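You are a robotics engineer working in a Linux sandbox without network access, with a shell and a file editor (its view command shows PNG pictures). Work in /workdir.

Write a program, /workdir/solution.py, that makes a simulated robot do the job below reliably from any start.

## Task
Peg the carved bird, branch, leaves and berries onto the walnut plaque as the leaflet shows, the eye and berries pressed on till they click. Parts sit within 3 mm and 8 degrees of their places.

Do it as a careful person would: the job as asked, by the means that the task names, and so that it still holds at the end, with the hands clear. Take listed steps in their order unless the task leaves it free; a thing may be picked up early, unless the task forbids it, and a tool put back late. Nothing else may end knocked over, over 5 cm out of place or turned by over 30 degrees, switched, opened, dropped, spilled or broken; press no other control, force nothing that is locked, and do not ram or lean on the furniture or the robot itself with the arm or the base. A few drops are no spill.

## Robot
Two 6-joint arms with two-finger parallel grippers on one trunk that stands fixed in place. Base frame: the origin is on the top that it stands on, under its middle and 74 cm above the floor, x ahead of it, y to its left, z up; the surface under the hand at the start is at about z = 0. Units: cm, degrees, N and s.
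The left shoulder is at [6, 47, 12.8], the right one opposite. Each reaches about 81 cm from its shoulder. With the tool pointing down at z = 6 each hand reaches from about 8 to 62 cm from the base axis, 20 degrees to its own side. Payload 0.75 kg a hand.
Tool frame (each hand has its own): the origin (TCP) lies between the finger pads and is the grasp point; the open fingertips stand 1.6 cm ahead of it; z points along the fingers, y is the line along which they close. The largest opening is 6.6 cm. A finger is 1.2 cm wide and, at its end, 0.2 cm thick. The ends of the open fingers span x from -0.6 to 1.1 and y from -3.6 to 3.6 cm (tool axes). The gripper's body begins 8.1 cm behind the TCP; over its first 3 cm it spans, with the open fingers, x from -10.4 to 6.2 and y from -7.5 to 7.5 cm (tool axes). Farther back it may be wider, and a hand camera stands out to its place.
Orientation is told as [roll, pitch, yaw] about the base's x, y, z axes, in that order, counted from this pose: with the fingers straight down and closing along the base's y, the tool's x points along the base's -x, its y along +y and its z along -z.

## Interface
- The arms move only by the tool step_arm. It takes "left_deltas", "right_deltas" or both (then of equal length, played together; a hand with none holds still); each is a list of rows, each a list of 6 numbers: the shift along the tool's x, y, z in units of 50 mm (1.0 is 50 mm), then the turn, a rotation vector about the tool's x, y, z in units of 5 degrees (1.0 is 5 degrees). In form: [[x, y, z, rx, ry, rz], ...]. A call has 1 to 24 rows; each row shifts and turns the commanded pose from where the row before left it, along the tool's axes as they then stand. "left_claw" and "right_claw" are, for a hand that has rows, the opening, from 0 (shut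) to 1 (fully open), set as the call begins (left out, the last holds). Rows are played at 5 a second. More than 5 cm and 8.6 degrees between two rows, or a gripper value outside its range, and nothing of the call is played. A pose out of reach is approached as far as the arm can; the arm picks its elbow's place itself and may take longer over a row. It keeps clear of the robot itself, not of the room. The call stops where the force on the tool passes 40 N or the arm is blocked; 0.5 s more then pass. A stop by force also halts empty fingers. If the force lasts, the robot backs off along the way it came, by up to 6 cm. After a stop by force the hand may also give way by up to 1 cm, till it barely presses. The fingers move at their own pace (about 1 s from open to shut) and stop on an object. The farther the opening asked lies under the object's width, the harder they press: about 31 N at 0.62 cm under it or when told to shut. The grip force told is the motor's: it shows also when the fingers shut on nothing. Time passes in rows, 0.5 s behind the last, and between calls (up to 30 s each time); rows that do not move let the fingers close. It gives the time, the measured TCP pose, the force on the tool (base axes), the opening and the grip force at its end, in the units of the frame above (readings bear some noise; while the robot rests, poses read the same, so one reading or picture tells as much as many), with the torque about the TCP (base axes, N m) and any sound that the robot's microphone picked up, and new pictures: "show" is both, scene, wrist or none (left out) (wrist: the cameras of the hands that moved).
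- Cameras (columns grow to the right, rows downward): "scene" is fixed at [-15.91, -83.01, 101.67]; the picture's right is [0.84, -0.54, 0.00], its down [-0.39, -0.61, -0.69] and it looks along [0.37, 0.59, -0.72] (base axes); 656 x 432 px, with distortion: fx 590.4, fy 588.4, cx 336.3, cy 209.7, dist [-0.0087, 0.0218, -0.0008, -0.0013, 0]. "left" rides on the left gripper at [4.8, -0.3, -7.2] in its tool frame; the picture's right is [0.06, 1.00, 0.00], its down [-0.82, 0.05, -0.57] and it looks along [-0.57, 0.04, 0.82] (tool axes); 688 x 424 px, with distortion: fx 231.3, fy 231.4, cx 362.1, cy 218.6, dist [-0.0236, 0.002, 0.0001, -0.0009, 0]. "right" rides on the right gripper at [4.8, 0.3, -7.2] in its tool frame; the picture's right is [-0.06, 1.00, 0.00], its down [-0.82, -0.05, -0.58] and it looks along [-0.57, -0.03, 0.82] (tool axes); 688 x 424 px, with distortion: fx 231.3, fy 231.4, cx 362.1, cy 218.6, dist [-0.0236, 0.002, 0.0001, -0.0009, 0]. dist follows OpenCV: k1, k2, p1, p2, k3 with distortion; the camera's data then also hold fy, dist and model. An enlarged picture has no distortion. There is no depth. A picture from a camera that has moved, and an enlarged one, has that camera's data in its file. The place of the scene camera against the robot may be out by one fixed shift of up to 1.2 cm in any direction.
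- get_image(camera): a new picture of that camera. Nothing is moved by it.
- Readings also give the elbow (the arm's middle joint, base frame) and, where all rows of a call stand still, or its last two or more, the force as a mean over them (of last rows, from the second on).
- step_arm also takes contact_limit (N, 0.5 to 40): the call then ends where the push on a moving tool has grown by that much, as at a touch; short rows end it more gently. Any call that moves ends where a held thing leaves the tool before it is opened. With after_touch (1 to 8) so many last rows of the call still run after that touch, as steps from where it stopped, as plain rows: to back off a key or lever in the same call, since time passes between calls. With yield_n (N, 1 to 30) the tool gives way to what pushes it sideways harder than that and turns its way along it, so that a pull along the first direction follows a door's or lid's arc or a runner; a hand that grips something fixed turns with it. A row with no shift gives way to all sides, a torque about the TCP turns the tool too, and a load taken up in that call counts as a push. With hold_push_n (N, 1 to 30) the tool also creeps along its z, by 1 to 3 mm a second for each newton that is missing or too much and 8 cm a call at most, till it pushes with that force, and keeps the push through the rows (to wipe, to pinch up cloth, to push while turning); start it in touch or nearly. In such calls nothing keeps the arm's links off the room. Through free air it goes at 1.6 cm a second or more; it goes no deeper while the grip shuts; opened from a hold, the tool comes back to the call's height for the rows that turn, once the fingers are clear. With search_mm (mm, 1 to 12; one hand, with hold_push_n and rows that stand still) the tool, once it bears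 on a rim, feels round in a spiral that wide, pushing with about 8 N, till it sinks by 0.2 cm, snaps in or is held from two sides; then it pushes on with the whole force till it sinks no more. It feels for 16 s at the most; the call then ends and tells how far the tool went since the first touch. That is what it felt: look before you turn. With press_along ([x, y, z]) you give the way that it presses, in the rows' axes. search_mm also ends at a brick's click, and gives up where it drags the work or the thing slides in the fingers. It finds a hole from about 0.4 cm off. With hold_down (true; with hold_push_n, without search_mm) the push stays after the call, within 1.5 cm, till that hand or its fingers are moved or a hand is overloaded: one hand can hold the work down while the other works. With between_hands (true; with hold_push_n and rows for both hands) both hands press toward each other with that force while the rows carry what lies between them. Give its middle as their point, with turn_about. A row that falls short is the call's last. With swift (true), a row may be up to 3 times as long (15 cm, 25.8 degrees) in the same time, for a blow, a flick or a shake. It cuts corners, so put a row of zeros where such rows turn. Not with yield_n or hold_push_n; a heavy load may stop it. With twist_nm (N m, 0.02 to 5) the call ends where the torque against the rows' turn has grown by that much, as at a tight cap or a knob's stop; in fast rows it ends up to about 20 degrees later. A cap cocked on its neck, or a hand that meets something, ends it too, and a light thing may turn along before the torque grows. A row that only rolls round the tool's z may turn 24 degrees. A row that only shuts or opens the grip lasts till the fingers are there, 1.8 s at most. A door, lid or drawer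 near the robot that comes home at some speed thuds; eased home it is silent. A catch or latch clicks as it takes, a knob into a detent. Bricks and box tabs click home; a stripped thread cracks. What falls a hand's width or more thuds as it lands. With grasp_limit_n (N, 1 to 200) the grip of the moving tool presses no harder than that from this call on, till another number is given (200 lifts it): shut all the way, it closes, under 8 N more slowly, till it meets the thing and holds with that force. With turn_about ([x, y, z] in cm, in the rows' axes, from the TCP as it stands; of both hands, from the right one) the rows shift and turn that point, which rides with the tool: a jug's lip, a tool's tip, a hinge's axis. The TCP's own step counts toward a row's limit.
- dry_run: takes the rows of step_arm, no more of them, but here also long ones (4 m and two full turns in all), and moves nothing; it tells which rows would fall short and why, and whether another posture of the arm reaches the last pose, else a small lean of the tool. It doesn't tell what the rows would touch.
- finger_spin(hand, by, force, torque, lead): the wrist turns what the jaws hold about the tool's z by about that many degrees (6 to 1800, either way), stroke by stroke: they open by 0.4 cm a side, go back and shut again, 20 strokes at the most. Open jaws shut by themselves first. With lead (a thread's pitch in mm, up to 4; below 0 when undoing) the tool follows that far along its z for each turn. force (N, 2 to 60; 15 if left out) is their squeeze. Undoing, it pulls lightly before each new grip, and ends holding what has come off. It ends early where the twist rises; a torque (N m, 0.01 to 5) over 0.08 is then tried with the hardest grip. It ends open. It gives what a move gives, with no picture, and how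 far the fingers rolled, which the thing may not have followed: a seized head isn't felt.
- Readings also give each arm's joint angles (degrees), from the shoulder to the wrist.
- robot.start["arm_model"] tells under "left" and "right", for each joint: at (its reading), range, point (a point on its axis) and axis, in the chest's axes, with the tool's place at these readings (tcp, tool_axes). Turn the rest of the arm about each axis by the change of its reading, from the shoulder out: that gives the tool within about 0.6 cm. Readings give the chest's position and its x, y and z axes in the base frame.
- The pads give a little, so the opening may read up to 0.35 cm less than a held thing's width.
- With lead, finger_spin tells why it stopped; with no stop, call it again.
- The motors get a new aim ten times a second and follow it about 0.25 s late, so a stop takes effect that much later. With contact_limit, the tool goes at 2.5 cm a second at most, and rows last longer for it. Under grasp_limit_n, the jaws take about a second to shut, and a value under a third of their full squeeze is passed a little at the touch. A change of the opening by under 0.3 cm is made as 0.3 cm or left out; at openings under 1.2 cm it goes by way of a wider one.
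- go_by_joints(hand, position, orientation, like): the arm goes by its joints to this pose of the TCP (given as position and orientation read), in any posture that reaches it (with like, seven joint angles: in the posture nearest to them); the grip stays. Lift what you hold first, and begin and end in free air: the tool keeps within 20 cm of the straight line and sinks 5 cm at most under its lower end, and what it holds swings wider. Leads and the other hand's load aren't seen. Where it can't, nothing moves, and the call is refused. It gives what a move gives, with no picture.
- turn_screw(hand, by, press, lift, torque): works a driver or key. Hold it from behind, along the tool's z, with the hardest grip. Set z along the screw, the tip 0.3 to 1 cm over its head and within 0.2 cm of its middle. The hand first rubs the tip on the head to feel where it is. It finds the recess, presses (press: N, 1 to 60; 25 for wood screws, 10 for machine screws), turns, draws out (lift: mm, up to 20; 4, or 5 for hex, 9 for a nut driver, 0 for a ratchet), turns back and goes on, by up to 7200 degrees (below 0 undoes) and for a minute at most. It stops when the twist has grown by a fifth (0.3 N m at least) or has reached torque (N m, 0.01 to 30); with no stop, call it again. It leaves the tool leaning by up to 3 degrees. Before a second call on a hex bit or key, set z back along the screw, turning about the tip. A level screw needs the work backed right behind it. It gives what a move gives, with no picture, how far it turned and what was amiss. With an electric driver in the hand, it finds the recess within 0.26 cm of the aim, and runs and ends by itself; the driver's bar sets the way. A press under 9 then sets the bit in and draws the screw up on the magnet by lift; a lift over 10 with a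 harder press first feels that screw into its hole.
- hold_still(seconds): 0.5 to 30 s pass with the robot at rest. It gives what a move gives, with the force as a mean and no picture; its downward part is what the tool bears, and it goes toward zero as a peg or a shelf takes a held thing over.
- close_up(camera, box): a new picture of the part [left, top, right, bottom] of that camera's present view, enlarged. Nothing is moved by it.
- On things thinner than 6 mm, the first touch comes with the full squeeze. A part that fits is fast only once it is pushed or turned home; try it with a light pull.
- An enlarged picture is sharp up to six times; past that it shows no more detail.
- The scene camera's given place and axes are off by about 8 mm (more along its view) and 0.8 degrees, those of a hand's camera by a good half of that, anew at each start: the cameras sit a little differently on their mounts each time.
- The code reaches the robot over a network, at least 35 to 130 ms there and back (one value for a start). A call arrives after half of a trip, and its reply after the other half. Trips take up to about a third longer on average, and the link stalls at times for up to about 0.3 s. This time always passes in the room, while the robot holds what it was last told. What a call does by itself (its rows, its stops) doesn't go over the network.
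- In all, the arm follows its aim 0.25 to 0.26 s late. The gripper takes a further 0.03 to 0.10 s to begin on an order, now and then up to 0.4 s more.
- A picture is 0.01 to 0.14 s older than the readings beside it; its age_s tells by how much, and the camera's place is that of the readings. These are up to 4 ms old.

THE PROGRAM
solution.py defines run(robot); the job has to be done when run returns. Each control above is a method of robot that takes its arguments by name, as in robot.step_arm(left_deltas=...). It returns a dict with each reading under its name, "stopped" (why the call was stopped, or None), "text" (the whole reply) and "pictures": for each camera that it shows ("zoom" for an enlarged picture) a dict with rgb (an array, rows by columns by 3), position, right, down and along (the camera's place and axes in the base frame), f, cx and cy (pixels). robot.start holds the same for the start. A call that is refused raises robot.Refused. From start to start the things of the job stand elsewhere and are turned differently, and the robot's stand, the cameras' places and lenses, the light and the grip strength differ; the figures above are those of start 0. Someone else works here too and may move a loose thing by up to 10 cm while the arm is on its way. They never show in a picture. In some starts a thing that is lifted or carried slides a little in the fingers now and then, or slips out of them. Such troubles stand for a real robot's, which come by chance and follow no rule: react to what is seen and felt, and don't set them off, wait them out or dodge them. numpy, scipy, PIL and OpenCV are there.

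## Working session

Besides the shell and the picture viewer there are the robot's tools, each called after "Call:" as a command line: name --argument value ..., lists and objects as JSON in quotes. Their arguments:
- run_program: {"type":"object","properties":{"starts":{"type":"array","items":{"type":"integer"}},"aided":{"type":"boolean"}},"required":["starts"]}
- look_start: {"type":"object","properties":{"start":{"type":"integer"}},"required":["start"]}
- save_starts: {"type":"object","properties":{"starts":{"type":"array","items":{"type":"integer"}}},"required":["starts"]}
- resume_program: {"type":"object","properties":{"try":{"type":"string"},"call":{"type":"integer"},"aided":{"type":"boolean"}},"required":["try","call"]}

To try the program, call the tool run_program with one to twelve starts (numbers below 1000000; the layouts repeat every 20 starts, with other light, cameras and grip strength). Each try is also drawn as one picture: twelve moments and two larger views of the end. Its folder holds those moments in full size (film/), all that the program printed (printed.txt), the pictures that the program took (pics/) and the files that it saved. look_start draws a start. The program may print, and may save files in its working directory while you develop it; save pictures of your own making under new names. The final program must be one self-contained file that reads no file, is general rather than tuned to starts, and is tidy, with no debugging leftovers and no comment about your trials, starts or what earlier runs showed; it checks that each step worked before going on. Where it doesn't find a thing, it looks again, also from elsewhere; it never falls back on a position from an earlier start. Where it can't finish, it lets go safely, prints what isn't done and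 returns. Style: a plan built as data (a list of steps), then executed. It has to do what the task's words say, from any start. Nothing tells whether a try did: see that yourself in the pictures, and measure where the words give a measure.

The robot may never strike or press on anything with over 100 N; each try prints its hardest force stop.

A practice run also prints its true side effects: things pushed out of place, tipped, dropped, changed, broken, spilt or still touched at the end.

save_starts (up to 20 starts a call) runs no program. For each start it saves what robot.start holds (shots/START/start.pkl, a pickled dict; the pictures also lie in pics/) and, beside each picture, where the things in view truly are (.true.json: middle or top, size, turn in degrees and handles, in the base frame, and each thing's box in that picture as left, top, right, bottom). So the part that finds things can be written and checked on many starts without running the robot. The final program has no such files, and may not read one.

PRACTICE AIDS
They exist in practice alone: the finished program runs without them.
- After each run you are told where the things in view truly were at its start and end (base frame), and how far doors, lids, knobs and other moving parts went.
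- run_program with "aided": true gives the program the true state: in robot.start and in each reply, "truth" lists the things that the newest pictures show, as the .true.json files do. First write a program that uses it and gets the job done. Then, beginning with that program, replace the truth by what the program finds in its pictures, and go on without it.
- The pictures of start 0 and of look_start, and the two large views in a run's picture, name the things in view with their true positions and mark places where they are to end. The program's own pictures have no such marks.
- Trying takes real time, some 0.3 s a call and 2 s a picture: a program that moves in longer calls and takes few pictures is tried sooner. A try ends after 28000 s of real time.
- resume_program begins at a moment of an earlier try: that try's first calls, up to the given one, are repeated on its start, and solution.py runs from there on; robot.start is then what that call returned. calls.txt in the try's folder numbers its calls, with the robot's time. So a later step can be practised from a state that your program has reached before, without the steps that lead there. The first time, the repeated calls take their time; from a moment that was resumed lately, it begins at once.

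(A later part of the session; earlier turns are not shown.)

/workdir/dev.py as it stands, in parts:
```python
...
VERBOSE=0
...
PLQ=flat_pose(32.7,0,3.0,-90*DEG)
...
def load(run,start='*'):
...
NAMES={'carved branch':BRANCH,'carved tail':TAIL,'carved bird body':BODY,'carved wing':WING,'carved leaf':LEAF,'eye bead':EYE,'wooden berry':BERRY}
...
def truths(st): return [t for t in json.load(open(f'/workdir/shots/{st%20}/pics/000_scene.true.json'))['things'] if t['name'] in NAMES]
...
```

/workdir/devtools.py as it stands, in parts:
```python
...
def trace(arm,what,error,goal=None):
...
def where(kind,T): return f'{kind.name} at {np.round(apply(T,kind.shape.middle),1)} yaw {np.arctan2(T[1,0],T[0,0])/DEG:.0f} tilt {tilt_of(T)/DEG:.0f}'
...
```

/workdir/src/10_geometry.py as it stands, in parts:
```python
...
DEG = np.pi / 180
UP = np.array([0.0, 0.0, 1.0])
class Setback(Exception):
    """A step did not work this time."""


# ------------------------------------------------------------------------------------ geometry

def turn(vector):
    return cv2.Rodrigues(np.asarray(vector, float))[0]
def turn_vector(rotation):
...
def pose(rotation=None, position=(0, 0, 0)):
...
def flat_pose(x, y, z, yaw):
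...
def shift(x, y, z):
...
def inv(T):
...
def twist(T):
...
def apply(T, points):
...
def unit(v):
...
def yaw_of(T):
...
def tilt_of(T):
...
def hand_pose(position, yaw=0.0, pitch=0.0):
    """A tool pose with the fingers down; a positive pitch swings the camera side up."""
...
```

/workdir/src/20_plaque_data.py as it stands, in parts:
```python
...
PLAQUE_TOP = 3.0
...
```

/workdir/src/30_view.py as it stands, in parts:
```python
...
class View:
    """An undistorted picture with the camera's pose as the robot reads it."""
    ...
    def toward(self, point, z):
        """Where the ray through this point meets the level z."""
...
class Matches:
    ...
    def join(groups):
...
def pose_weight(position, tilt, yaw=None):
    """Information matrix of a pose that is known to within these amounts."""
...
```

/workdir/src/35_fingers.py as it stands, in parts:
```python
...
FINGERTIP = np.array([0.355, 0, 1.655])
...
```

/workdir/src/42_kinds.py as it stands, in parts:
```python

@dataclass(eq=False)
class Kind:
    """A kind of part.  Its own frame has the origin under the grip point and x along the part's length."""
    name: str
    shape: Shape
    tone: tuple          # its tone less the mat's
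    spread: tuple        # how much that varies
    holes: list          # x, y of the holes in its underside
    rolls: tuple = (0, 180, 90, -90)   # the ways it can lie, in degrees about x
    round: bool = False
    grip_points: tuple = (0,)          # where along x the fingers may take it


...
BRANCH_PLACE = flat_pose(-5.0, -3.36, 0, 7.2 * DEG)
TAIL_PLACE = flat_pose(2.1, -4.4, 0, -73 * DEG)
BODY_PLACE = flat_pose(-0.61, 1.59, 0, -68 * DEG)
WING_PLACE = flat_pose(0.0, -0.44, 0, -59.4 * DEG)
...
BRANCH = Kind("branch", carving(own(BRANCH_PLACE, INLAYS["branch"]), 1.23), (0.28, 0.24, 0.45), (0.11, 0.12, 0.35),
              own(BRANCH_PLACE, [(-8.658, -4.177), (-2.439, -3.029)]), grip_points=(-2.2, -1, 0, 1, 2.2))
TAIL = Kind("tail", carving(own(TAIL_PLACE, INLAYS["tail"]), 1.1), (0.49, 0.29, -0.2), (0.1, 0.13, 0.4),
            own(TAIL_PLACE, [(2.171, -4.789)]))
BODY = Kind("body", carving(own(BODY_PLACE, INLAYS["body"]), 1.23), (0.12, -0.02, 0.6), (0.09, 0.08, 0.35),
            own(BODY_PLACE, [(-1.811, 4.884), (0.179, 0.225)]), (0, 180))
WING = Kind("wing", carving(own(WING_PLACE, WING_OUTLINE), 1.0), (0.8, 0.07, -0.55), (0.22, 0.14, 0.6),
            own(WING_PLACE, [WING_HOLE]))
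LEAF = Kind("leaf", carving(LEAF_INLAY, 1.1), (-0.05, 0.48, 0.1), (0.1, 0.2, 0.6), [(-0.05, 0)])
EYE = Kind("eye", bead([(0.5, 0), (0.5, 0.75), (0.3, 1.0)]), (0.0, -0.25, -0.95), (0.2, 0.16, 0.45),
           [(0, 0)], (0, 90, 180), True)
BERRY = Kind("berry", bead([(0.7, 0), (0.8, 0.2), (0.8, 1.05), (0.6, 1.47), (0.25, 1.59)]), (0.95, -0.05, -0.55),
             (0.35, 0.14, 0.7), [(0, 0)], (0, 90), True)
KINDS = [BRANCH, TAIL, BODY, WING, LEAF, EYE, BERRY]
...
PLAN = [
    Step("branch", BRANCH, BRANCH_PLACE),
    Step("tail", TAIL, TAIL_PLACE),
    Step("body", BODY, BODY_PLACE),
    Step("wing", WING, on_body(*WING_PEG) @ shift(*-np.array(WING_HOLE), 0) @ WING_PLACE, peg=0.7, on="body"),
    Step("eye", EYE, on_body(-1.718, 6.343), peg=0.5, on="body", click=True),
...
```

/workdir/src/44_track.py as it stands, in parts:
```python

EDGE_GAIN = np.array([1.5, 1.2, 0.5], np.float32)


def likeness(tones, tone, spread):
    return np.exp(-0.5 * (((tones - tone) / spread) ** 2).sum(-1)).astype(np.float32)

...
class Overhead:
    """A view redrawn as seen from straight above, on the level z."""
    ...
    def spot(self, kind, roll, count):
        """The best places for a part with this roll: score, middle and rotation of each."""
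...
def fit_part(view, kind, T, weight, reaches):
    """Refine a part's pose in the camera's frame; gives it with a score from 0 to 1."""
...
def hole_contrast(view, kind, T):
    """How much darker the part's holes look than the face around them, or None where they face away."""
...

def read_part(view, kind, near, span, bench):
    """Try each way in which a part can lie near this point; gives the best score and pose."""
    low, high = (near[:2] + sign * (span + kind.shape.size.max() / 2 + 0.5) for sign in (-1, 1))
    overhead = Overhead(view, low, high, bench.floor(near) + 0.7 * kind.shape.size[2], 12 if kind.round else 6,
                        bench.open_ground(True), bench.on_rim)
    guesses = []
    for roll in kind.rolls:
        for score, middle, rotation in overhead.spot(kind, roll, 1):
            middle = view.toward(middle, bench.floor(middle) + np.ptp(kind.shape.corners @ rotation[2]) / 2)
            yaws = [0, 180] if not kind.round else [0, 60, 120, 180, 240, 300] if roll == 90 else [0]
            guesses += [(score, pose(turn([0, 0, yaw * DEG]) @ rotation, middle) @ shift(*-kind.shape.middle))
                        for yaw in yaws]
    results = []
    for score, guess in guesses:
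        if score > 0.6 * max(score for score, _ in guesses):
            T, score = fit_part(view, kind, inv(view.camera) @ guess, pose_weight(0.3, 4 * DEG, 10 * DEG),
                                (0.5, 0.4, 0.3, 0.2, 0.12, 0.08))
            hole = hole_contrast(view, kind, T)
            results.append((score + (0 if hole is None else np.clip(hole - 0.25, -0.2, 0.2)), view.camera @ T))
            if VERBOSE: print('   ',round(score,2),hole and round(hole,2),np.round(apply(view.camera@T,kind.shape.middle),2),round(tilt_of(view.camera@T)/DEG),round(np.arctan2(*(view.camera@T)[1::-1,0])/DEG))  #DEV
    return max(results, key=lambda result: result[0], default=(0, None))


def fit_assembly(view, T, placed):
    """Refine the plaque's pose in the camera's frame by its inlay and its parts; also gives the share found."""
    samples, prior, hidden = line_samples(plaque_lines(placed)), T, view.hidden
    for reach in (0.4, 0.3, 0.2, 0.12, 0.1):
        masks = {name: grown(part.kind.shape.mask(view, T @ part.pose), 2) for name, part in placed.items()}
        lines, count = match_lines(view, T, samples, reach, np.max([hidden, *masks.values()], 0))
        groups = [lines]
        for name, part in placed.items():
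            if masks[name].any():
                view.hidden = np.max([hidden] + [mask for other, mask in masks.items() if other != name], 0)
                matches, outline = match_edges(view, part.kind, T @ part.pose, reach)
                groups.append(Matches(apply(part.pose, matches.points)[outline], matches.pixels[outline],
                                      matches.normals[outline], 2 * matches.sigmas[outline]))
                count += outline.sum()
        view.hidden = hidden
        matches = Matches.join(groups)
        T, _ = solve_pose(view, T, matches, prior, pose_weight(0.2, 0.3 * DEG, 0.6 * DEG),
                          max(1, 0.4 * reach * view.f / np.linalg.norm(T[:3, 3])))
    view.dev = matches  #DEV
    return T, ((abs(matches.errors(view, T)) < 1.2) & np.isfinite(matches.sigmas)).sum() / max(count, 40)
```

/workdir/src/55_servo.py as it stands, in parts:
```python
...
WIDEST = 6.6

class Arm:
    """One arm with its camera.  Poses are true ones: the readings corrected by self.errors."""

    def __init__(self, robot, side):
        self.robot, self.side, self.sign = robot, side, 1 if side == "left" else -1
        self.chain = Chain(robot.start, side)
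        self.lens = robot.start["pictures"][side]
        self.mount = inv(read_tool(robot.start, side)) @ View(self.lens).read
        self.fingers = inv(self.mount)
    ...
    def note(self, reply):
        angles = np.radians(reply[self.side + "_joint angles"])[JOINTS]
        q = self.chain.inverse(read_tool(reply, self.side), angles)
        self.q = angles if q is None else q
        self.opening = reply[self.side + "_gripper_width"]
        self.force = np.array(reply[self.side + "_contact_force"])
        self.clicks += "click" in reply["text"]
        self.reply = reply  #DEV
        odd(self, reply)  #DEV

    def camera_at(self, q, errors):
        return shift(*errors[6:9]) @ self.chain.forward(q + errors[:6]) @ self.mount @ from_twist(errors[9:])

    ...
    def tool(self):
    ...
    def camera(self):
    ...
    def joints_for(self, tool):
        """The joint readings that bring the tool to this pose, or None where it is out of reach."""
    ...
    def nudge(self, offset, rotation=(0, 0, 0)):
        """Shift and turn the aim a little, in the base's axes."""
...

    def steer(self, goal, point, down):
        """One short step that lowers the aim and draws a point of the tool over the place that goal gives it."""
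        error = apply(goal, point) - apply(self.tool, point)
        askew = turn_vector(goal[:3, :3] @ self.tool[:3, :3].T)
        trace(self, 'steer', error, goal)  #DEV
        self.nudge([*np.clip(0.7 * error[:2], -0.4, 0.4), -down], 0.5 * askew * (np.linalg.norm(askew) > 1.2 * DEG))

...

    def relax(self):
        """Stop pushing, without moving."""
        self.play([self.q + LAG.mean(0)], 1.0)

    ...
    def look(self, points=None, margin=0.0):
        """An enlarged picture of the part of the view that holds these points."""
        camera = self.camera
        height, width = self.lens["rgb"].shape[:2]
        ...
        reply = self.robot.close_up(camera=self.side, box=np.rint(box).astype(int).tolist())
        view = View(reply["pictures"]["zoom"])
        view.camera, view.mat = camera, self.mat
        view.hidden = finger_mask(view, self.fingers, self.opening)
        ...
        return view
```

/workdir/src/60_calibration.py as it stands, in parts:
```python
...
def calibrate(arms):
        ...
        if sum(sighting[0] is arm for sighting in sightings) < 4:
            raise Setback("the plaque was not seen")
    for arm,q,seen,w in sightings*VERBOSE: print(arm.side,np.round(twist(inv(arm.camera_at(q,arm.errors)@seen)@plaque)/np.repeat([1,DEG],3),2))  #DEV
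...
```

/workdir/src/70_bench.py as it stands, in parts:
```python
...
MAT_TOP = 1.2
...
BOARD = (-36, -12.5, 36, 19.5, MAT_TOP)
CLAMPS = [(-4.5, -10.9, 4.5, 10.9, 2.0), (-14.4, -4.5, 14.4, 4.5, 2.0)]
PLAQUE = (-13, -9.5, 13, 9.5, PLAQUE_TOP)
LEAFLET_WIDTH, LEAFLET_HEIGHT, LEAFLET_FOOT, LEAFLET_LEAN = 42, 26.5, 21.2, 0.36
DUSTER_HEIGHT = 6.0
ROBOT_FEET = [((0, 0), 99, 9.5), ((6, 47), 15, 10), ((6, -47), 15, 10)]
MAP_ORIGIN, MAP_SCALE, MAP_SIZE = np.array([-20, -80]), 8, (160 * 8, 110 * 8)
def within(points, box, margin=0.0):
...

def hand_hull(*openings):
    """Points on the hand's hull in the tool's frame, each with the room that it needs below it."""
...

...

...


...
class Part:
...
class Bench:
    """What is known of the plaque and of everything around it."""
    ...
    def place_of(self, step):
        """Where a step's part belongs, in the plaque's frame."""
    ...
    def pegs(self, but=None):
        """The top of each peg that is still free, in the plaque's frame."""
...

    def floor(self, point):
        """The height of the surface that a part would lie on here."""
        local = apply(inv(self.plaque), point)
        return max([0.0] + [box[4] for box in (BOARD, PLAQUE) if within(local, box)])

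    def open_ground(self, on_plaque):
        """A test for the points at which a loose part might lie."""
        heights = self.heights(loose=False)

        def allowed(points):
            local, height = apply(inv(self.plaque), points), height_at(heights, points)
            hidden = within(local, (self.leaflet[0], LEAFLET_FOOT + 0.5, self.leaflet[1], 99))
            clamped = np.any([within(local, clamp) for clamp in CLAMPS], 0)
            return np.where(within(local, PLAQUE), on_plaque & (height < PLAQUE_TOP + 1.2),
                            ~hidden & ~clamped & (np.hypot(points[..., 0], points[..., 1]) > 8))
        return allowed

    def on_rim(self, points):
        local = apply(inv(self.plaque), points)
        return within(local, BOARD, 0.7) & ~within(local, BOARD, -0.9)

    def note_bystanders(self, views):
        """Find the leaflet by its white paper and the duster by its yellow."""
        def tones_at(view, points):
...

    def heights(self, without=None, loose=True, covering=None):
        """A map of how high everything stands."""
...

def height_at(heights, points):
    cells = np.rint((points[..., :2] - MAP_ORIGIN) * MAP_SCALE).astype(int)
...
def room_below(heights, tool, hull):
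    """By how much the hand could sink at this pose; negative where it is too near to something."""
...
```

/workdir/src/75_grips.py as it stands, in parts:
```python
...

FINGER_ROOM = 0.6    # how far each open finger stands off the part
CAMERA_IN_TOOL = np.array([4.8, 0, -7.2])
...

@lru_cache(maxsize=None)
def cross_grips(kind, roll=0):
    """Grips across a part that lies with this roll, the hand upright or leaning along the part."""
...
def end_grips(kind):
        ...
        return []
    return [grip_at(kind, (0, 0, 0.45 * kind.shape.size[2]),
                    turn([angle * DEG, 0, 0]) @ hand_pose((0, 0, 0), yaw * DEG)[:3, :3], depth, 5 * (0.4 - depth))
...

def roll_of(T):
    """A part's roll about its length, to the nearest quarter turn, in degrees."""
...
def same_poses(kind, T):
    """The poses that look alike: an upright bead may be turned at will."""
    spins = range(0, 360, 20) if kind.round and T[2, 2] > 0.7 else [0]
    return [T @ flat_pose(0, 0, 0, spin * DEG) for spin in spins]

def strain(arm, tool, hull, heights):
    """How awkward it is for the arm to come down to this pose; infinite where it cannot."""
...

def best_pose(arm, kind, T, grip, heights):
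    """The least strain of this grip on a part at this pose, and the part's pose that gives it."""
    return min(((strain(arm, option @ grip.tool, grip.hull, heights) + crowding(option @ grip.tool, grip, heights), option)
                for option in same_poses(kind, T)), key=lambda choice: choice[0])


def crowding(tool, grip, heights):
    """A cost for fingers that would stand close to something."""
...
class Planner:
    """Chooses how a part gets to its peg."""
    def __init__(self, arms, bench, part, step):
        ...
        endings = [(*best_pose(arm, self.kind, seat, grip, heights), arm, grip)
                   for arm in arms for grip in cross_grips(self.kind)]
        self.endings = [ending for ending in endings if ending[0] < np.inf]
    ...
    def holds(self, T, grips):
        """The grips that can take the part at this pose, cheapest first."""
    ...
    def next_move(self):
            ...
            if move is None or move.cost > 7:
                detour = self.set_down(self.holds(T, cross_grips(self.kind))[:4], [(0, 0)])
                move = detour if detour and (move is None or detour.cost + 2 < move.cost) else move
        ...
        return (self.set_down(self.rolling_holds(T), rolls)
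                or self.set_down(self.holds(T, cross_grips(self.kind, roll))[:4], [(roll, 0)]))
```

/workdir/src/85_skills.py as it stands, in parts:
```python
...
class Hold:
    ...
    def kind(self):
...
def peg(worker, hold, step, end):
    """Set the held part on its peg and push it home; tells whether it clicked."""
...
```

```bash
cd /workdir && cp -r src src_bak1 && python3 - <<'E'
def sub(f,a,b,n=1):
    s=open(f).read();assert a in s,(f,a);open(f,'w').write(s.replace(a,b,n))
def between(f,a,b,new):
    s=open(f).read();i=s.index(a);j=s.index(b,i) if b else len(s);open(f,'w').write(s[:i]+new+s[j:])

sub('src/10_geometry.py','''    """A step did not work this time."""
''','''    """A step did not work this time."""


class Failure(Exception):
    """The job cannot be finished."""
''')
# ---- tracking
f='src/44_track.py'
sub(f,'''EDGE_GAIN = np.array([1.5, 1.2, 0.5], np.float32)
''','''EDGE_GAIN = np.array([1.5, 1.2, 0.5], np.float32)
# How far an edge is sought in each round of a fit.
NEAR_REACHES = (0.12, 0.08, 0.06)
FAR_REACHES = (0.5, 0.35, 0.25, 0.15, 0.1, 0.06)
''')
between(f,'def read_part(','def fit_assembly(','''def follow_part(view, kind, T, steady, loose):
    """Fit a part that should be at about this pose, with the loose weight only where that fits much better."""
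    fits = [(*fit_part(view, kind, T, weight, reaches), handicap)
            for weight, reaches, handicap in ((steady, NEAR_REACHES, 0), (steady, FAR_REACHES, 0.03),
                                              (loose, NEAR_REACHES, 0.08), (loose, FAR_REACHES, 0.12))]
    return max(fits, key=lambda fit: fit[1] - fit[2])[:2]


def about(point, rotation):
    return shift(*point) @ pose(turn(rotation)) @ shift(*-np.asarray(point))


def levelled(kind, T):
    """The same pose made exactly level, if it is nearly so."""
    up = np.sign(T[2, 2]) * T[:3, 2]
    return about(apply(T, kind.shape.middle), np.cross(up, UP)) @ T if up[2] > np.cos(5.5 * DEG) else T


def read_part(view, kind, near, span, bench):
    """Try each way in which a part can lie near this point; gives the best score and pose."""
    def fitted(guess, handicap=0.0):
        T, score = fit_part(view, kind, inv(view.camera) @ guess, pose_weight(0.3, 4 * DEG, 10 * DEG), FAR_REACHES)
        hole = hole_contrast(view, kind, T)
        if VERBOSE: print('   ',round(score,2),hole and round(hole,2),np.round(apply(view.camera@T,kind.shape.middle),2),round(tilt_of(view.camera@T)/DEG),round(np.arctan2(*(view.camera@T)[1::-1,0])/DEG))  #DEV
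        return score - handicap + (0 if hole is None else np.clip(hole - 0.25, -0.2, 0.2)), view.camera @ T

    low, high = (near[:2] + sign * (span + kind.shape.size.max() / 2 + 0.5) for sign in (-1, 1))
    overhead = Overhead(view, low, high, bench.floor(near) + 0.7 * kind.shape.size[2], 12 if kind.round else 6,
                        bench.open_ground(True), bench.on_rim)
    guesses = []
    for roll in kind.rolls:
        for score, middle, rotation in overhead.spot(kind, roll, 1):
            middle = view.toward(middle, bench.floor(middle) + np.ptp(kind.shape.corners @ rotation[2]) / 2)
            yaws = [0, 180] if not kind.round else [0, 60, 120, 180, 240, 300] if roll == 90 else [0]
            guesses += [(score, pose(turn([0, 0, yaw * DEG]) @ rotation, middle) @ shift(*-kind.shape.middle))
                        for yaw in yaws]
    guesses = [guess for score, guess in guesses if score > 0.6 * max(score for score, _ in guesses)]
    results = [fitted(guess) for guess in guesses]
    if not kind.round and 0.1 < max([score for score, _ in results], default=0) < 0.9:
        for guess, way, lean in product(guesses, np.radians(np.arange(0, 360, 60)), np.radians([16, 32])):
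            middle = apply(guess, kind.shape.middle)
            if abs(guess[2, 2]) > 0.9:
                raised = shift(*view.toward(middle, middle[2] + 1.5 * lean) - middle)
                results.append(fitted(raised @ about(middle, lean * np.array([np.cos(way), np.sin(way), 0])) @ guess, 0.03))
    score, T = max(results, key=lambda result: result[0], default=(0, None))
    return score, T if T is None else levelled(kind, T)


''')
# ---- servo
f='src/55_servo.py'
sub(f,'''        self.clicks += "click" in reply["text"]
''','''        self.listen(reply)
''')
sub(f,'''    def camera_at(self''','''    def listen(self, reply):
        self.clicks += any(line.startswith("heard") and ("snap" in line or "click" in line)
                           for line in reply["text"].splitlines())

    def camera_at(self''')
sub(f,'''        view = View(reply["pictures"]["zoom"])
''','''        self.listen(reply)
        view = View(reply["pictures"]["zoom"])
''')
between(f,'    def steer(self','    def relax(self','''    def miss(self, goal, point, down=0.0):
        """How far a point of the tool is from the line on which the fingers come down to goal."""
        error = apply(goal, point) - apply(self.tool, point)
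        way = approach(goal)
        return error[:2] + way[:2] / way[2] * max(0.0, -error[2] - down)

    def steer(self, goal, point, down, slack=0.0):
        """One short step that lowers the aim and draws a point of the tool to within slack of its line."""
        error = self.miss(goal, point, down)
        error *= max(0.0, 1 - slack / (np.linalg.norm(error) + 1e-9))
        askew = turn_vector(goal[:3, :3] @ self.tool[:3, :3].T)
        trace(self, 'steer', apply(goal, point) - apply(self.tool, point), goal)  #DEV
        self.nudge([*np.clip(0.7 * error, -0.4, 0.4), -down], 0.5 * askew * (np.linalg.norm(askew) > 1.2 * DEG))

    def centre(self, goal, point, tolerance):
        """Bring a point of the tool straight over its place."""
        for _ in range(10):
            if np.linalg.norm(self.miss(goal, point)) < tolerance:
                break
            self.steer(goal, point, 0)

    def lower(self, goal, point, until, push, slack=0.0):
        """Go down until the point is so high over its place, or the hand pushes so hard; gives the height left."""
        def height():
            return (apply(self.tool, point) - apply(goal, point))[2]

        free, clicks = np.clip(self.force[2], 4, 8), self.clicks
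        for _ in range(40):
            before = height()
            if before < until + 0.08 or self.force[2] > min(free + push, 34) or self.clicks > clicks:
                break
            self.steer(goal, point, 0.25 if slack else np.clip(0.4 * (before - until), 0.18, 0.6), slack)
            if before - height() > 0.08:
                free = np.clip(self.force[2], 2, 8)
        return height()

''')
sub(f,'''class Arm:''','''def approach(tool):
    """The steepest way up that slides along the pads."""
    return unit(UP - tool[2, 1] * tool[:3, 1])


class Arm:''')
sub('src/60_calibration.py','raise Setback("the plaque was not seen")','raise Failure("the plaque was not seen")')
# ---- bench
f='src/70_bench.py'
between(f,'    def floor(self','    def on_rim(','''    def floor(self, point):
        """The height of the surface that a part would lie on here."""
        local = apply(inv(self.plaque), point)
        if within(local, PLAQUE):
            return max(PLAQUE_TOP, height_at(height_map(self.placed_things()), point))
        return MAT_TOP if within(local, BOARD) else 0.0

    def placed_things(self, but=None):
        return [footprint(part.kind, self.plaque @ part.pose, 0.2) for part in self.placed.values() if part.kind is not but]

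    def open_ground(self, on_plaque):
        """A test for the points at which a loose part might lie."""
        taken = height_map(self.placed_things(but=BODY))

        def allowed(points):
            local = apply(inv(self.plaque), points)
            hidden = within(local, (self.leaflet[0], LEAFLET_FOOT + 0.5, self.leaflet[1], 99))
            clamped = np.any([within(local, clamp) for clamp in CLAMPS], 0)
            return np.where(within(local, PLAQUE) | clamped, on_plaque & (height_at(taken, points) == 0),
                            ~hidden & (np.hypot(points[..., 0], points[..., 1]) > 8))
        return allowed

''')
between(f,'    def heights(self','def height_at(','''    def heights(self, without=None, covering=None):
        """A map of how high everything stands, but for one loose part and one step's pegs."""
        def corners(left, near, right, far):
            return apply(self.plaque, [(left, near, 0), (right, near, 0), (right, far, 0), (left, far, 0)])

        things = [(corners(*box[:4]), box[4], 0.15) for box in (BOARD, *CLAMPS, PLAQUE)]
        things += [([peg, peg], peg[2], 0.65) for peg in apply(self.plaque, np.reshape(self.pegs(covering), (-1, 3)))]
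        things += [([spot, spot], DUSTER_HEIGHT, 0.8) for spot in self.duster]
        things += [([spot, spot], top, radius) for spot, top, radius in ROBOT_FEET]
        things += [(corners(self.leaflet[0], LEAFLET_FOOT + LEAFLET_LEAN * (z - 1), self.leaflet[1], 42), z, 0.8)
                   for z in np.arange(1, LEAFLET_HEIGHT + 2)]
        things += [footprint(part.kind, part.pose, 0.35) for part in self.loose if part is not without and part.score > 0.4]
        return height_map(things + self.placed_things())


def footprint(kind, T, margin):
    points = apply(T, kind.shape.corners)
    outline = points[:len(points) // 3] if T[2, 2] > 0.95 and not kind.round else cv2.convexHull(
        points[:, :2].astype(np.float32))[:, 0]
    return outline, points[:, 2].max(), margin


def height_map(things):
    """A map from each thing's outline, its top and the margin to be kept around it."""
    grid = np.zeros(MAP_SIZE, np.float32)
    for outline, top, margin in sorted(things, key=lambda thing: thing[1]):
        cells = np.rint((np.asarray(outline)[:, :2] - MAP_ORIGIN) * MAP_SCALE).astype(np.int32)
        cv2.fillPoly(grid, [cells], float(top))
        cv2.polylines(grid, [cells], True, float(top), int(2 * margin * MAP_SCALE) + 1)
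    return grid


''')
E
python3 - <<'E'
import sys;sys.path.insert(0,'/workdir')
from dev import *
for k in (BRANCH,TAIL,BODY,WING,LEAF):
    o=k.shape.rings[0][:,:2];print(k.name,'x',o[:,0].min().round(2),o[:,0].max().round(2),'holes',np.round(k.holes,2).tolist())
    P=k.shape.points[k.shape.points[:,2]<.01]
    for x in np.arange(-3.5,3.6,.5):
        s=P[abs(P[:,0]-x)<.12]
        if len(s): print(f'   {x:4.1f}: {s[:,1].min():.2f} {s[:,1].max():.2f}',end=';')
    print()
E
```

```text
branch x -6.32 5.07 holes [[-3.73, -0.35], [2.58, 0.01]]
   -3.5: -1.16 0.43;   -3.0: -1.07 0.50;   -2.5: -1.01 0.57;   -2.0: -0.97 0.63;   -1.5: -0.94 0.67;   -1.0: -0.91 0.73;   -0.5: -0.88 0.77;    0.0: -0.83 0.81;    0.5: -0.83 0.82;    1.0: -0.84 0.83;    1.5: -0.84 0.83;    2.0: -0.85 0.84;    2.5: -0.86 0.84;    3.0: -0.88 0.83;    3.5: -0.90 0.81;
tail x -2.87 2.75 holes [[0.39, -0.05]]
   -2.5: -0.96 0.63;   -2.0: -0.99 0.77;   -1.5: -1.03 0.83;   -1.0: -1.05 0.91;   -0.5: -1.09 0.97;    0.0: -1.12 1.05;    0.5: -1.15 1.13;    1.0: -1.18 1.19;    1.5: -1.22 1.27;    2.0: -1.18 1.33;    2.5: -0.36 1.41;
body x -5.83 4.0 holes [[-3.5, 0.12], [1.56, 0.22]]
   -3.5: -1.76 2.12;   -3.0: -2.01 2.03;   -2.5: -2.17 1.98;   -2.0: -2.31 2.10;   -1.5: -2.43 2.21;   -1.0: -2.50 2.31;   -0.5: -2.53 2.41;    0.0: -2.53 2.48;    0.5: -2.51 2.50;    1.0: -2.42 2.47;    1.5: -2.24 2.41;    2.0: -2.03 2.29;    2.5: -1.72 2.10;    3.0: -1.24 1.94;    3.5: 0.24 1.68;
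wing x -2.5 3.1 holes [[-0.19, 0.22]]
   -2.5: 0.01 0.79;   -2.0: -0.56 1.19;   -1.5: -0.77 1.36;   -1.0: -0.95 1.46;   -0.5: -1.03 1.47;    0.0: -1.05 1.47;    0.5: -1.02 1.39;    1.0: -0.95 1.31;    1.5: -0.81 1.12;    2.0: -0.59 0.87;    2.5: -0.38 0.56;    3.0: -0.09 0.14;
leaf x -2.46 2.46 holes [[-0.05, 0.0]]
   -2.5: -0.04 0.04;   -2.0: -0.55 0.55;   -1.5: -0.88 0.88;   -1.0: -1.03 1.03;   -0.5: -1.09 1.09;    0.0: -1.08 1.08;    0.5: -1.00 1.00;    1.0: -0.82 0.82;    1.5: -0.63 0.63;    2.0: -0.30 0.30;    2.5: -0.03 0.03;
```

```bash
cd /workdir && cat > ed.py <<'E'
def sub(f,a,b,n=1):
    s=open(f).read();assert a in s,(f,a);open(f,'w').write(s.replace(a,b,n))
def between(f,a,b,new):
    s=open(f).read();i=s.index(a);j=s.index(b,i) if b else len(s);open(f,'w').write(s[:i]+new+s[j:])
E
python3 - <<'E'
from ed import *
sub('src/40_shape.py','grip_points: tuple = (0,)          #','grip_points: tuple = (-0.6, 0, 0.6)   #')
sub('src/40_shape.py','rolls: tuple = (0, 180, 90, -90)   #','rolls: tuple = (0, 180, 90, -90)      #')
sub('src/42_kinds.py','(0, 90, 180), True)','(0, 90, 180), True, (0,))')
sub('src/42_kinds.py','(0, 90), True)','(0, 90), True, (0,))')
sub('src/70_bench.py','def hand_hull(*openings):','@lru_cache(maxsize=None)\ndef hand_hull(*openings):')
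f='src/75_grips.py'
between(f,'FINGER_ROOM = 0.6','def roll_of(','''FINGER_ROOMS = (0.6, 0.35)    # how far each open finger stands off the part: as a rule, and in a tight spot
CAMERA_IN_TOOL = np.array([4.8, 0, -7.2])


@dataclass(eq=False)
class Grip:
    tool: np.ndarray     # the tool's pose in the part's frame
    width: float
    opening: float
    cost: float

    @property
    def hull(self):
        return hand_hull(round(self.width, 1), round(self.opening, 1))


def grips_at(kind, point, orientation, depth, cost):
    """The grips whose pads close on this point, so deep behind their tips; none where the part would squirt out."""
    tool = pose(orientation, point) @ shift(-FINGERTIP[0], 0, depth - FINGERTIP[2])
    x, y, z = (apply(inv(tool), kind.shape.points) - FINGERTIP).T
    inner, pad, outer = (y[(abs(x) < half) & (z < 0.3)] for half in (0.3, 0.55, 0.7))
    if len(inner) < 4:
        return []
    slope, width = max(outer.max() - inner.max(), inner.min() - outer.min()) / 0.4, np.ptp(pad)
    return [Grip(tool @ shift(0, (pad.min() + pad.max()) / 2, 0), width, width + 2 * room,
                 cost + 8 * slope ** 2 + 8 * (FINGER_ROOMS[0] - room))
            for room in FINGER_ROOMS if slope < 0.4 and width + 2 * room < WIDEST]


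@lru_cache(maxsize=None)
def top_grips(kind, roll, yaws, leans, offsets):
    """Grips from above on a part that lies with this roll; the hand leans and is offset along its pads."""
    lying = pose(turn([roll * DEG, 0, 0]))
    bottom = apply(lying, kind.shape.corners)[:, 2].min()
    middle = apply(lying, [0, 0, kind.shape.middle[2]])
    grips = []
    for yaw, lean, offset, gap in product(np.radians(yaws), np.radians(leans), offsets, (0.25, 0.5)):
        height = gap + 0.5 * abs(np.sin(lean)) + 0.3 * np.cos(lean)
        if height < kind.shape.size[2] - 0.15:
            T = inv(lying) @ hand_pose([offset * np.cos(yaw), middle[1] + offset * np.sin(yaw), bottom + height], yaw, lean)
            grips += grips_at(kind, T[:3, 3], T[:3, :3], 0.3,
                              (lean / (22 * DEG)) ** 2 + 6 * (gap - 0.25) + 4 * abs(offset) / kind.shape.size[0])
    for grip in grips:
        sight = apply(inv(grip.tool), kind.shape.corners) - CAMERA_IN_TOOL
        grip.cost += 3 * ((sight[:, 0] / sight[:, 2]).max() > 0.08)
    return grips


def pegging_grips(kind):
    return top_grips(kind, 0, (0,) if kind.round else (0, 180), range(-40, 41, 10), kind.grip_points)


def moving_grips(kind, roll):
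    if kind.round:
        return top_grips(kind, roll, (0, 90, 180, 270) if roll % 180 else (0,), range(-40, 41, 10), (0,))
    half = kind.shape.size[0] / 3
    return top_grips(kind, roll, range(0, 360, 15), (-30, -15, 0, 15, 30), tuple(np.linspace(-half, half, 9)))


@lru_cache(maxsize=None)
def end_grips(kind):
    """Grips on a part's two ends, from all round its length: with these the hand can roll it over."""
    return [grip for angle, yaw, depth in product(range(-180, 180, 5), (90, -90), (0.4, 0.2, 0.0))
            for grip in grips_at(kind, (0, kind.end_line, 0.45 * kind.shape.size[2]),
                                 turn([angle * DEG, 0, 0]) @ hand_pose((0, 0, 0), yaw * DEG)[:3, :3], depth, 5 * (0.4 - depth))]


''')
between(f,'def best_pose(','@dataclass\nclass Move','''def best_pose(arm, kind, T, grip, heights):
    """The least strain of this grip on a part at this pose, and the part's pose that gives it."""
    return min(((strain(arm, option @ grip.tool, grip.hull, heights), option) for option in same_poses(kind, T)),
               key=lambda choice: choice[0])


''')
sub(f,'for grip in cross_grips(self.kind)]','for grip in pegging_grips(self.kind)]')
sub(f,'self.holds(T, cross_grips(self.kind))[:4]','self.holds(T, moving_grips(self.kind, 0))[:4]')
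sub(f,'self.holds(T, cross_grips(self.kind, roll))[:4]','self.holds(T, moving_grips(self.kind, roll))[:4]')
sub(f,'(0, kind.end_line, 0.45','(0, 0, 0.45')
E
cat > t2.py <<'E'
from dev import *
import types
def odd(*a): pass
import dev; dev.odd=odd
class R: pass
def setup(st):
    r=R();r.start=pickle.load(open(f'shots/{st}/start.pkl','rb'))
    arms=[Arm(r,s) for s in('left','right')]
    b=Bench(PLQ);T=json.load(open(f'/workdir/shots/{st%20}/pics/000_scene.true.json'))['things']
    y=[t for t in T if t['name']=='leaflet'][0]['centre'][1];b.leaflet=(-y-21.3,-y+21.3)
    for t in T:
        if t['name']=='duster' and 'centre' in t:
            c=np.array(t['centre'][:2]);b.duster=np.array([[*(c+[i,j]),0] for i in range(-6,7) for j in range(-6,7) if i*i+j*j<40])
    for t in truths(st):
        k=NAMES[t['name']];PL={'branch':BRANCH_PLACE,'tail':TAIL_PLACE,'body':BODY_PLACE,'wing':WING_PLACE}.get(k.name,np.eye(4))
        c=np.array(t['centre'],float);tilt=t['tilt']*DEG;Rz=turn([0,0,t['yaw']*DEG])
        if t['tilt']>80: Rm=Rz@turn([tilt,0,0])@PL[:3,:3]
        elif t['tilt']: Rm=turn(tilt*np.array([-1,0,0] if c[1]>35 else [0,-1,0]))@Rz@PL[:3,:3]
        else: Rm=Rz@PL[:3,:3]
        if k is BODY: c-=0.35*Rm[:,2]
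        cc=apply(PL,k.shape.corners);mid=apply(inv(PL),(cc.min(0)+cc.max(0))/2)
        P=pose(Rm,c)@shift(*-mid)
        if t['tilt'] in(0,180) or t['tilt']>80: P[2,3]+=round(t['foot_top_z'][0]/1.2)*1.2-apply(P,k.shape.corners)[:,2].min()
        else: P[2,3]+=max(0,-apply(P,k.shape.corners)[:,2].min())
        b.loose.append(Part(k,P))
    return arms,b
def where(kind,T): return f'{np.round(apply(T,kind.shape.middle),1)} y{np.arctan2(T[1,0],T[0,0])/DEG:.0f} t{tilt_of(T)/DEG:.0f}'
if __name__=='__main__':
  for k in KINDS: print(k.name,len(pegging_grips(k)),len(moving_grips(k,0)),len(end_grips(k)))
  for st in map(int,sys.argv[1:]):
    arms,b=setup(st);out=[];t0=time.time()
    for step in PLAN:
        part=[p for p in b.loose if p.kind is step.kind][0];s=''
        for n in range(5):
            w=where(part.kind,part.pose);m=Planner(arms,b,part,step).next_move()
            if m is None: s+=f' NONE {w}';break
            s+=f' {m.arm.side[0]}{m.cost:.1f}'
            if m.final: break
            part.pose=levelled(part.kind,m.end);r=roll_of(m.end)
            if abs(np.arctan2(m.end[2,1],m.end[2,2])/DEG-r)%180>1: part.pose=m.end@pose(turn([r*DEG-np.arctan2(m.end[2,1],m.end[2,2]),0,0]));part.pose[2,3]+=1.2-apply(part.pose,part.kind.shape.corners)[:,2].min()
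        if n or m is None or m.cost>4: out.append(step.name+s)
        b.loose.remove(part);b.placed[step.name]=Part(step.kind,b.place_of(step))
    print(st,f'{time.time()-t0:.0f}s','; '.join(out),flush=True)
E
(python3 t2.py 0 1 2 3 4 5 6 7 8 9 > o1.txt 2>&1 &  python3 t2.py 10 11 12 13 14 15 16 17 18 19 > o2.txt 2>&1; wait); cat o1.txt; tail -n +8 o2.txt
```

```text
Traceback (most recent call last):
  File "/workdir/t2.py", line 29, in <module>
    for k in KINDS: print(k.name,len(pegging_grips(k)),len(moving_grips(k,0)),len(end_grips(k)))
                                     ^^^^^^^^^^^^^
NameError: name 'pegging_grips' is not definedTraceback (most recent call last):
  File "<stdin>", line 2, in <module>
  File "/workdir/ed.py", line 2, in sub
    s=open(f).read();assert a in s,(f,a);open(f,'w').write(s.replace(a,b,n))
                            ^^^^^^
AssertionError: ('src/40_shape.py', 'grip_points: tuple = (0,)          #')
```

```bash
cd /workdir && python3 - <<'E'
from ed import *
sub('src/42_kinds.py','grip_points: tuple = (0,)          #','grip_points: tuple = (-0.6, 0, 0.6)   #') if 'grip_points: tuple' in open('src/42_kinds.py').read() else print('no')
sub('src/42_kinds.py','rolls: tuple = (0, 180, 90, -90)   #','rolls: tuple = (0, 180, 90, -90)      #')
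sub('src/42_kinds.py','(0, 90, 180), True)','(0, 90, 180), True, (0,))')
sub('src/42_kinds.py','(0, 90), True)','(0, 90), True, (0,))')
sub('src/70_bench.py','def hand_hull(*openings):','@lru_cache(maxsize=None)\ndef hand_hull(*openings):')
f='src/75_grips.py'
between(f,'FINGER_ROOM = 0.6','def roll_of(','''FINGER_ROOMS = (0.6, 0.35)    # how far each open finger stands off the part: as a rule, and in a tight spot
CAMERA_IN_TOOL = np.array([4.8, 0, -7.2])


@dataclass(eq=False)
class Grip:
    tool: np.ndarray     # the tool's pose in the part's frame
    width: float
    opening: float
    cost: float

    @property
    def hull(self):
        return hand_hull(round(self.width, 1), round(self.opening, 1))


def grips_at(kind, point, orientation, depth, cost):
    """The grips whose pads close on this point, so deep behind their tips; none where the part would squirt out."""
    tool = pose(orientation, point) @ shift(-FINGERTIP[0], 0, depth - FINGERTIP[2])
    x, y, z = (apply(inv(tool), kind.shape.points) - FINGERTIP).T
    inner, pad, outer = (y[(abs(x) < half) & (z < 0.3)] for half in (0.3, 0.55, 0.7))
    if len(inner) < 4:
        return []
    slope, width = max(outer.max() - inner.max(), inner.min() - outer.min()) / 0.4, np.ptp(pad)
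    return [Grip(tool @ shift(0, (pad.min() + pad.max()) / 2, 0), width, width + 2 * room,
                 cost + 8 * slope ** 2 + 8 * (FINGER_ROOMS[0] - room))
            for room in FINGER_ROOMS if slope < 0.4 and width + 2 * room < WIDEST]


@lru_cache(maxsize=None)
def top_grips(kind, roll, yaws, leans, offsets):
    """Grips from above on a part that lies with this roll; the hand leans and is offset along its pads."""
    lying = pose(turn([roll * DEG, 0, 0]))
    bottom = apply(lying, kind.shape.corners)[:, 2].min()
    middle = apply(lying, [0, 0, kind.shape.middle[2]])
    grips = []
    for yaw, lean, offset, gap in product(np.radians(yaws), np.radians(leans), offsets, (0.25, 0.5)):
        height = gap + 0.5 * abs(np.sin(lean)) + 0.3 * np.cos(lean)
        if height < kind.shape.size[2] - 0.15:
            T = inv(lying) @ hand_pose([offset * np.cos(yaw), middle[1] + offset * np.sin(yaw), bottom + height], yaw, lean)
            grips += grips_at(kind, T[:3, 3], T[:3, :3], 0.3,
                              (lean / (22 * DEG)) ** 2 + 6 * (gap - 0.25) + 4 * abs(offset) / kind.shape.size[0])
    for grip in grips:
        sight = apply(inv(grip.tool), kind.shape.corners) - CAMERA_IN_TOOL
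        grip.cost += 3 * ((sight[:, 0] / sight[:, 2]).max() > 0.08)
    return grips


def pegging_grips(kind):
    return top_grips(kind, 0, (0,) if kind.round else (0, 180), range(-40, 41, 10), kind.grip_points)


def moving_grips(kind, roll):
    if kind.round:
        return top_grips(kind, roll, (0, 90, 180, 270) if roll % 180 else (0,), range(-40, 41, 10), (0,))
    half = kind.shape.size[0] / 3
    return top_grips(kind, roll, range(0, 360, 15), (-30, -15, 0, 15, 30), tuple(np.linspace(-half, half, 9)))


@lru_cache(maxsize=None)
def end_grips(kind):
    """Grips on a part's two ends, from all round its length: with these the hand can roll it over."""
    return [grip for angle, yaw, depth in product(range(-180, 180, 5), (90, -90), (0.4, 0.2, 0.0))
            for grip in grips_at(kind, (0, 0, 0.45 * kind.shape.size[2]),
                                 turn([angle * DEG, 0, 0]) @ hand_pose((0, 0, 0), yaw * DEG)[:3, :3], depth, 5 * (0.4 - depth))]


''')
between(f,'def best_pose(','@dataclass\nclass Move','''def best_pose(arm, kind, T, grip, heights):
    """The least strain of this grip on a part at this pose, and the part's pose that gives it."""
    return min(((strain(arm, option @ grip.tool, grip.hull, heights), option) for option in same_poses(kind, T)),
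               key=lambda choice: choice[0])


''')
sub(f,'for grip in cross_grips(self.kind)]','for grip in pegging_grips(self.kind)]')
sub(f,'self.holds(T, cross_grips(self.kind))[:4]','self.holds(T, moving_grips(self.kind, 0))[:4]')
sub(f,'self.holds(T, cross_grips(self.kind, roll))[:4]','self.holds(T, moving_grips(self.kind, roll))[:4]')
E
(python3 t2.py 0 1 2 3 4 5 6 7 8 9 > o1.txt 2>&1 &  python3 t2.py 10 11 12 13 14 15 16 17 18 19 > o2.txt 2>&1; wait); cat o1.txt; tail -n +8 o2.txt
```

```text
branch 360 892 0
tail 216 1050 378
body 216 712 0
wing 216 1058 432
leaf 216 1268 864
eye 20 20 864
berry 36 36 864
0 2s tail l3.2 l3.3 l0.2
1 1s branch l1.3 l0.4
2 1s leaf 3 r1.0 r1.0 r0.0
Traceback (most recent call last):
  File "/workdir/t2.py", line 31, in <module>
    arms,b=setup(st);out=[];t0=time.time()
           ~~~~~^^^^
  File "/workdir/t2.py", line 10, in setup
    y=[t for t in T if t['name']=='leaflet'][0]['centre'][1];b.leaflet=(-y-21.3,-y+21.3)
      ~~~~~~~~~~~~~~~~~~~~~~~~~~~~~~~~~~~~~~^^^
IndexError: list index out of range
10 1s leaf 4 r1.0 r0.0
11 2s leaf 1 r1.7 r1.7; leaf 4 r1.0 r0.0
12 2s branch r4.1; leaf 1 r1.7 r1.7; leaf 3 r0.0 r1.0 r0.0
Traceback (most recent call last):
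  File "/workdir/t2.py", line 31, in <module>
    arms,b=setup(st);out=[];t0=time.time()
           ~~~~~^^^^
  File "/workdir/t2.py", line 10, in setup
    y=[t for t in T if t['name']=='leaflet'][0]['centre'][1];b.leaflet=(-y-21.3,-y+21.3)
      ~~~~~~~~~~~~~~~~~~~~~~~~~~~~~~~~~~~~~~^^^
IndexError: list index out of range
```

```bash
cd /workdir && sed -i "s/y=\[t for t in T if t\['name'\]=='leaflet'\]\[0\]\['centre'\]\[1\]/y=([t['centre'][1] for t in T if t['name']=='leaflet']+[0])[0]/" t2.py; (python3 t2.py 3 4 5 6 7 8 9 > o1.txt 2>&1 &  python3 t2.py 13 14 15 16 17 18 19 > o2.txt 2>&1; wait); tail -n +8 o1.txt; tail -n +8 o2.txt
```

```text
3 2s leaf 2 r0.0 r1.8 r0.8
4 1s 
5 2s leaf 3 r0.0 r0.0; leaf 4 r1.0 r1.0 r0.0
6 1s 
7 2s leaf 2 r0.8 r0.8; berry 2 r1.0 r0.0
Traceback (most recent call last):
  File "/workdir/t2.py", line 33, in <module>
    part=[p for p in b.loose if p.kind is step.kind][0];s=''
         ~~~~~~~~~~~~~~~~~~~~~~~~~~~~~~~~~~~~~~~~~~~^^^
IndexError: list index out of range
13 1s berry 3 r1.0 r0.0
14 2s leaf 2 r1.3 r0.8; leaf 4 r0.0 r1.0 r0.0; berry 3 NONE [ 53.2 -29.5   0.8] y119 t0
15 1s 
Traceback (most recent call last):
  File "/workdir/t2.py", line 33, in <module>
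    part=[p for p in b.loose if p.kind is step.kind][0];s=''
         ~~~~~~~~~~~~~~~~~~~~~~~~~~~~~~~~~~~~~~~~~~~^^^
IndexError: list index out of range
```

```bash
cd /workdir && python3 - <<'E'
from ed import *
between('src/75_grips.py','    spins = range(0, 360, 20)','def strain(','''    if not kind.round or T[2, 2] < 0.7:
        return [T]
    return [T @ flat_pose(0, 0, 0, spin * DEG - yaw_of(T)) for spin in range(0, 360, 15)]


''')
sub('t2.py',"        part=[p for p in b.loose if p.kind is step.kind][0];s=''","        if not [p for p in b.loose if p.kind is step.kind]: out.append('missing '+step.name);b.placed[step.name]=Part(step.kind,b.place_of(step));continue\n        part=[p for p in b.loose if p.kind is step.kind][0];s=''")
E
(python3 t2.py 8 9 14 > o1.txt 2>&1 &  python3 t2.py 16 17 18 19 > o2.txt 2>&1; wait); tail -n +8 o1.txt; tail -n +8 o2.txt
```

```text
8 1s missing leaf 5; berry 2 r1.0 r0.0
9 2s tail l3.2 l3.3 l0.2
14 2s leaf 2 r1.3 r0.8; leaf 4 r0.0 r1.0 r0.0; berry 3 NONE [ 53.2 -29.5   0.8] y119 t0
16 2s leaf 3 NONE [17.4 -8.8 -0.1] y130 t90; leaf 4 r1.0 r0.0; missing berry 3
17 2s leaf 2 r1.3 r0.8; leaf 4 r0.0 r1.0 r0.0
18 2s leaf 1 r1.7 r1.7; leaf 3 r0.0 l1.0 r0.0
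19 1s branch NONE [49.1  0.1  1.9] y87 t0; missing leaf 5
```

```bash
cd /workdir && python3 - <<'E'
from ed import *
f='src/75_grips.py'
between(f,'def top_grips(','    for grip in grips:\n        sight','''def top_grips(kind, roll, yaws, leans, offsets, cants=(0,)):
    """Grips from above on a part that lies with this roll; the hand leans along its pads and is canted across them."""
    lying = pose(turn([roll * DEG, 0, 0]))
    bottom = apply(lying, kind.shape.corners)[:, 2].min()
    middle = apply(lying, [0, 0, kind.shape.middle[2]])
    grips = []
    for yaw, lean, cant, offset, gap in product(*map(np.radians, (yaws, leans, cants)), offsets, (0.25, 0.5)):
        height = gap + 0.5 * abs(np.sin(lean)) + 0.3 * np.cos(lean) + abs(cant)
        if height < kind.shape.size[2] - 0.15:
            T = inv(lying) @ hand_pose([offset * np.cos(yaw), middle[1] + offset * np.sin(yaw), bottom + height], yaw, lean)
            cost = (lean / (22 * DEG)) ** 2 + abs(cant) / (3 * DEG) + 6 * (gap - 0.25) + 4 * abs(offset) / kind.shape.size[0]
            grips += grips_at(kind, T[:3, 3], T[:3, :3] @ turn([cant, 0, 0]), 0.3, cost)
''')
between(f,'def moving_grips(','@lru_cache(maxsize=None)\ndef end_grips','''def moving_grips(kind, roll):
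    if kind.round:
        yaws = (0, 90, 180, 270) if roll % 180 else (0,)
        return top_grips(kind, roll, yaws, range(-40, 41, 10), (-0.25, 0, 0.25), (0, -12, 12))
    offsets = tuple(np.linspace(-1, 1, 9) * kind.shape.size[0] / 3)
    return top_grips(kind, roll, range(0, 360, 15), (-30, -15, 0, 15, 30), offsets, (0, -12, 12))


''')
sub('t2.py',"round(t['foot_top_z'][0]/1.2)*1.2","max(0,round(t['foot_top_z'][0]/1.2))*1.2")
E
cat > t3.py <<'E'
from t2 import *
rng=np.random.default_rng(int(sys.argv[1]));arms,b=setup(10);b.loose=[]
for step in PLAN[:6]+[PLAN[10]]:
    k=step.kind;b.placed={}
    for s in PLAN[:PLAN.index(step)]: b.placed[s.name]=Part(s.kind,b.place_of(s))
    H=b.heights();bad=[];n=0;t0=time.time()
    while n<40:
        roll=int(rng.choice([0,0,*k.rolls])) if k not in(BODY,BRANCH) else 0
        c=np.array([rng.uniform(13,56),rng.uniform(-40,40),0]);z=b.floor(c)
        Rm=turn([0,0,rng.uniform(0,6.3)])@turn([roll*DEG,0,0]);P=pose(Rm,c+UP*(z-(k.shape.corners@Rm[2]).min()))
        h=height_at(H,apply(P,k.shape.corners))
        if h.max()>z+.05 or (h>z-.05).mean()<.7: continue
        n+=1;part=Part(k,P);b.loose=[part]
        if Planner(arms,b,part,step).next_move() is None: bad.append(f'{where(k,P)}')
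    b.loose=[];print(step.name,f'{time.time()-t0:.0f}s',len(bad),bad,flush=True)
E
(python3 t2.py 14 16 19 1 12 > o1.txt 2>&1 &  python3 t3.py 0 > o2.txt 2>&1; wait); tail -n +8 o1.txt; cat o2.txt
```

```text
14 3s leaf 2 r1.3 r0.8; leaf 4 r0.0 r1.0 r0.0; berry 3 r0.8 r0.0
16 1s leaf 3 l6.0 r0.0; leaf 4 r1.0 r0.0; missing berry 3
19 2s branch NONE [49.1  0.1  1.9] y87 t0; missing leaf 5
1 2s branch l1.3 l0.4
12 2s branch r4.1; leaf 1 r1.7 r1.7; leaf 3 r0.0 r1.0 r0.0
branch 5s 0 []
tail 8s 0 []
body 4s 0 []
wing 17s 0 []
eye 17s 1 ['[ 19.3 -35.8   0.5] y-60 t180']
leaf 1 15s 0 []
berry 1 13s 0 []
```

```bash
cd /workdir && cat > t1.py <<'E'
from t2 import *
arms,b=setup(19);print([(p.kind.name,p.middle.round(1).tolist()) for p in b.loose if p.middle[0]>40],b.leaflet)
part=b.loose[0];P=Planner(arms,b,part,PLAN[0]);T=part.pose
H=P.holds(T,moving_grips(BRANCH,0));print(len(H))
R=sorted([(room_below(P.heights,T@g.tool,g.hull),i) for i,g in enumerate(moving_grips(BRANCH,0))])[::-1]
for r,i in R[:3]:
    g=moving_grips(BRANCH,0)[i];t=T@g.tool;print(r,twist(g.tool),[a.joints_for(t) is not None for a in arms])
import collections
print(collections.Counter(round(np.arcsin((g.tool)[2,1])/DEG) for g in moving_grips(BRANCH,0)))
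E
python3 t1.py
```

```text
[('branch', [49.1, 0.1, 1.9]), ('wing', [42.3, 29.8, 1.8]), ('eye', [44.7, 12.9, 1.7]), ('berry', [45.0, -15.5, 2.0]), ('berry', [51.9, -34.3, 2.0])] (-21.1, 21.5)
454
1.2451405979495807 [-6.434  0.936  2.957  2.463 -1.102  0.559] [False, True]
1.2451405979495802 [-5.999  0.501  3.312  1.098  2.453 -0.536] [False, True]
1.200126396451592 [-6.434  0.936  2.957  2.463 -1.102  0.559] [False, True]
Counter({0: 892, 12: 432, -12: 432, 10: 284, -10: 284})
```

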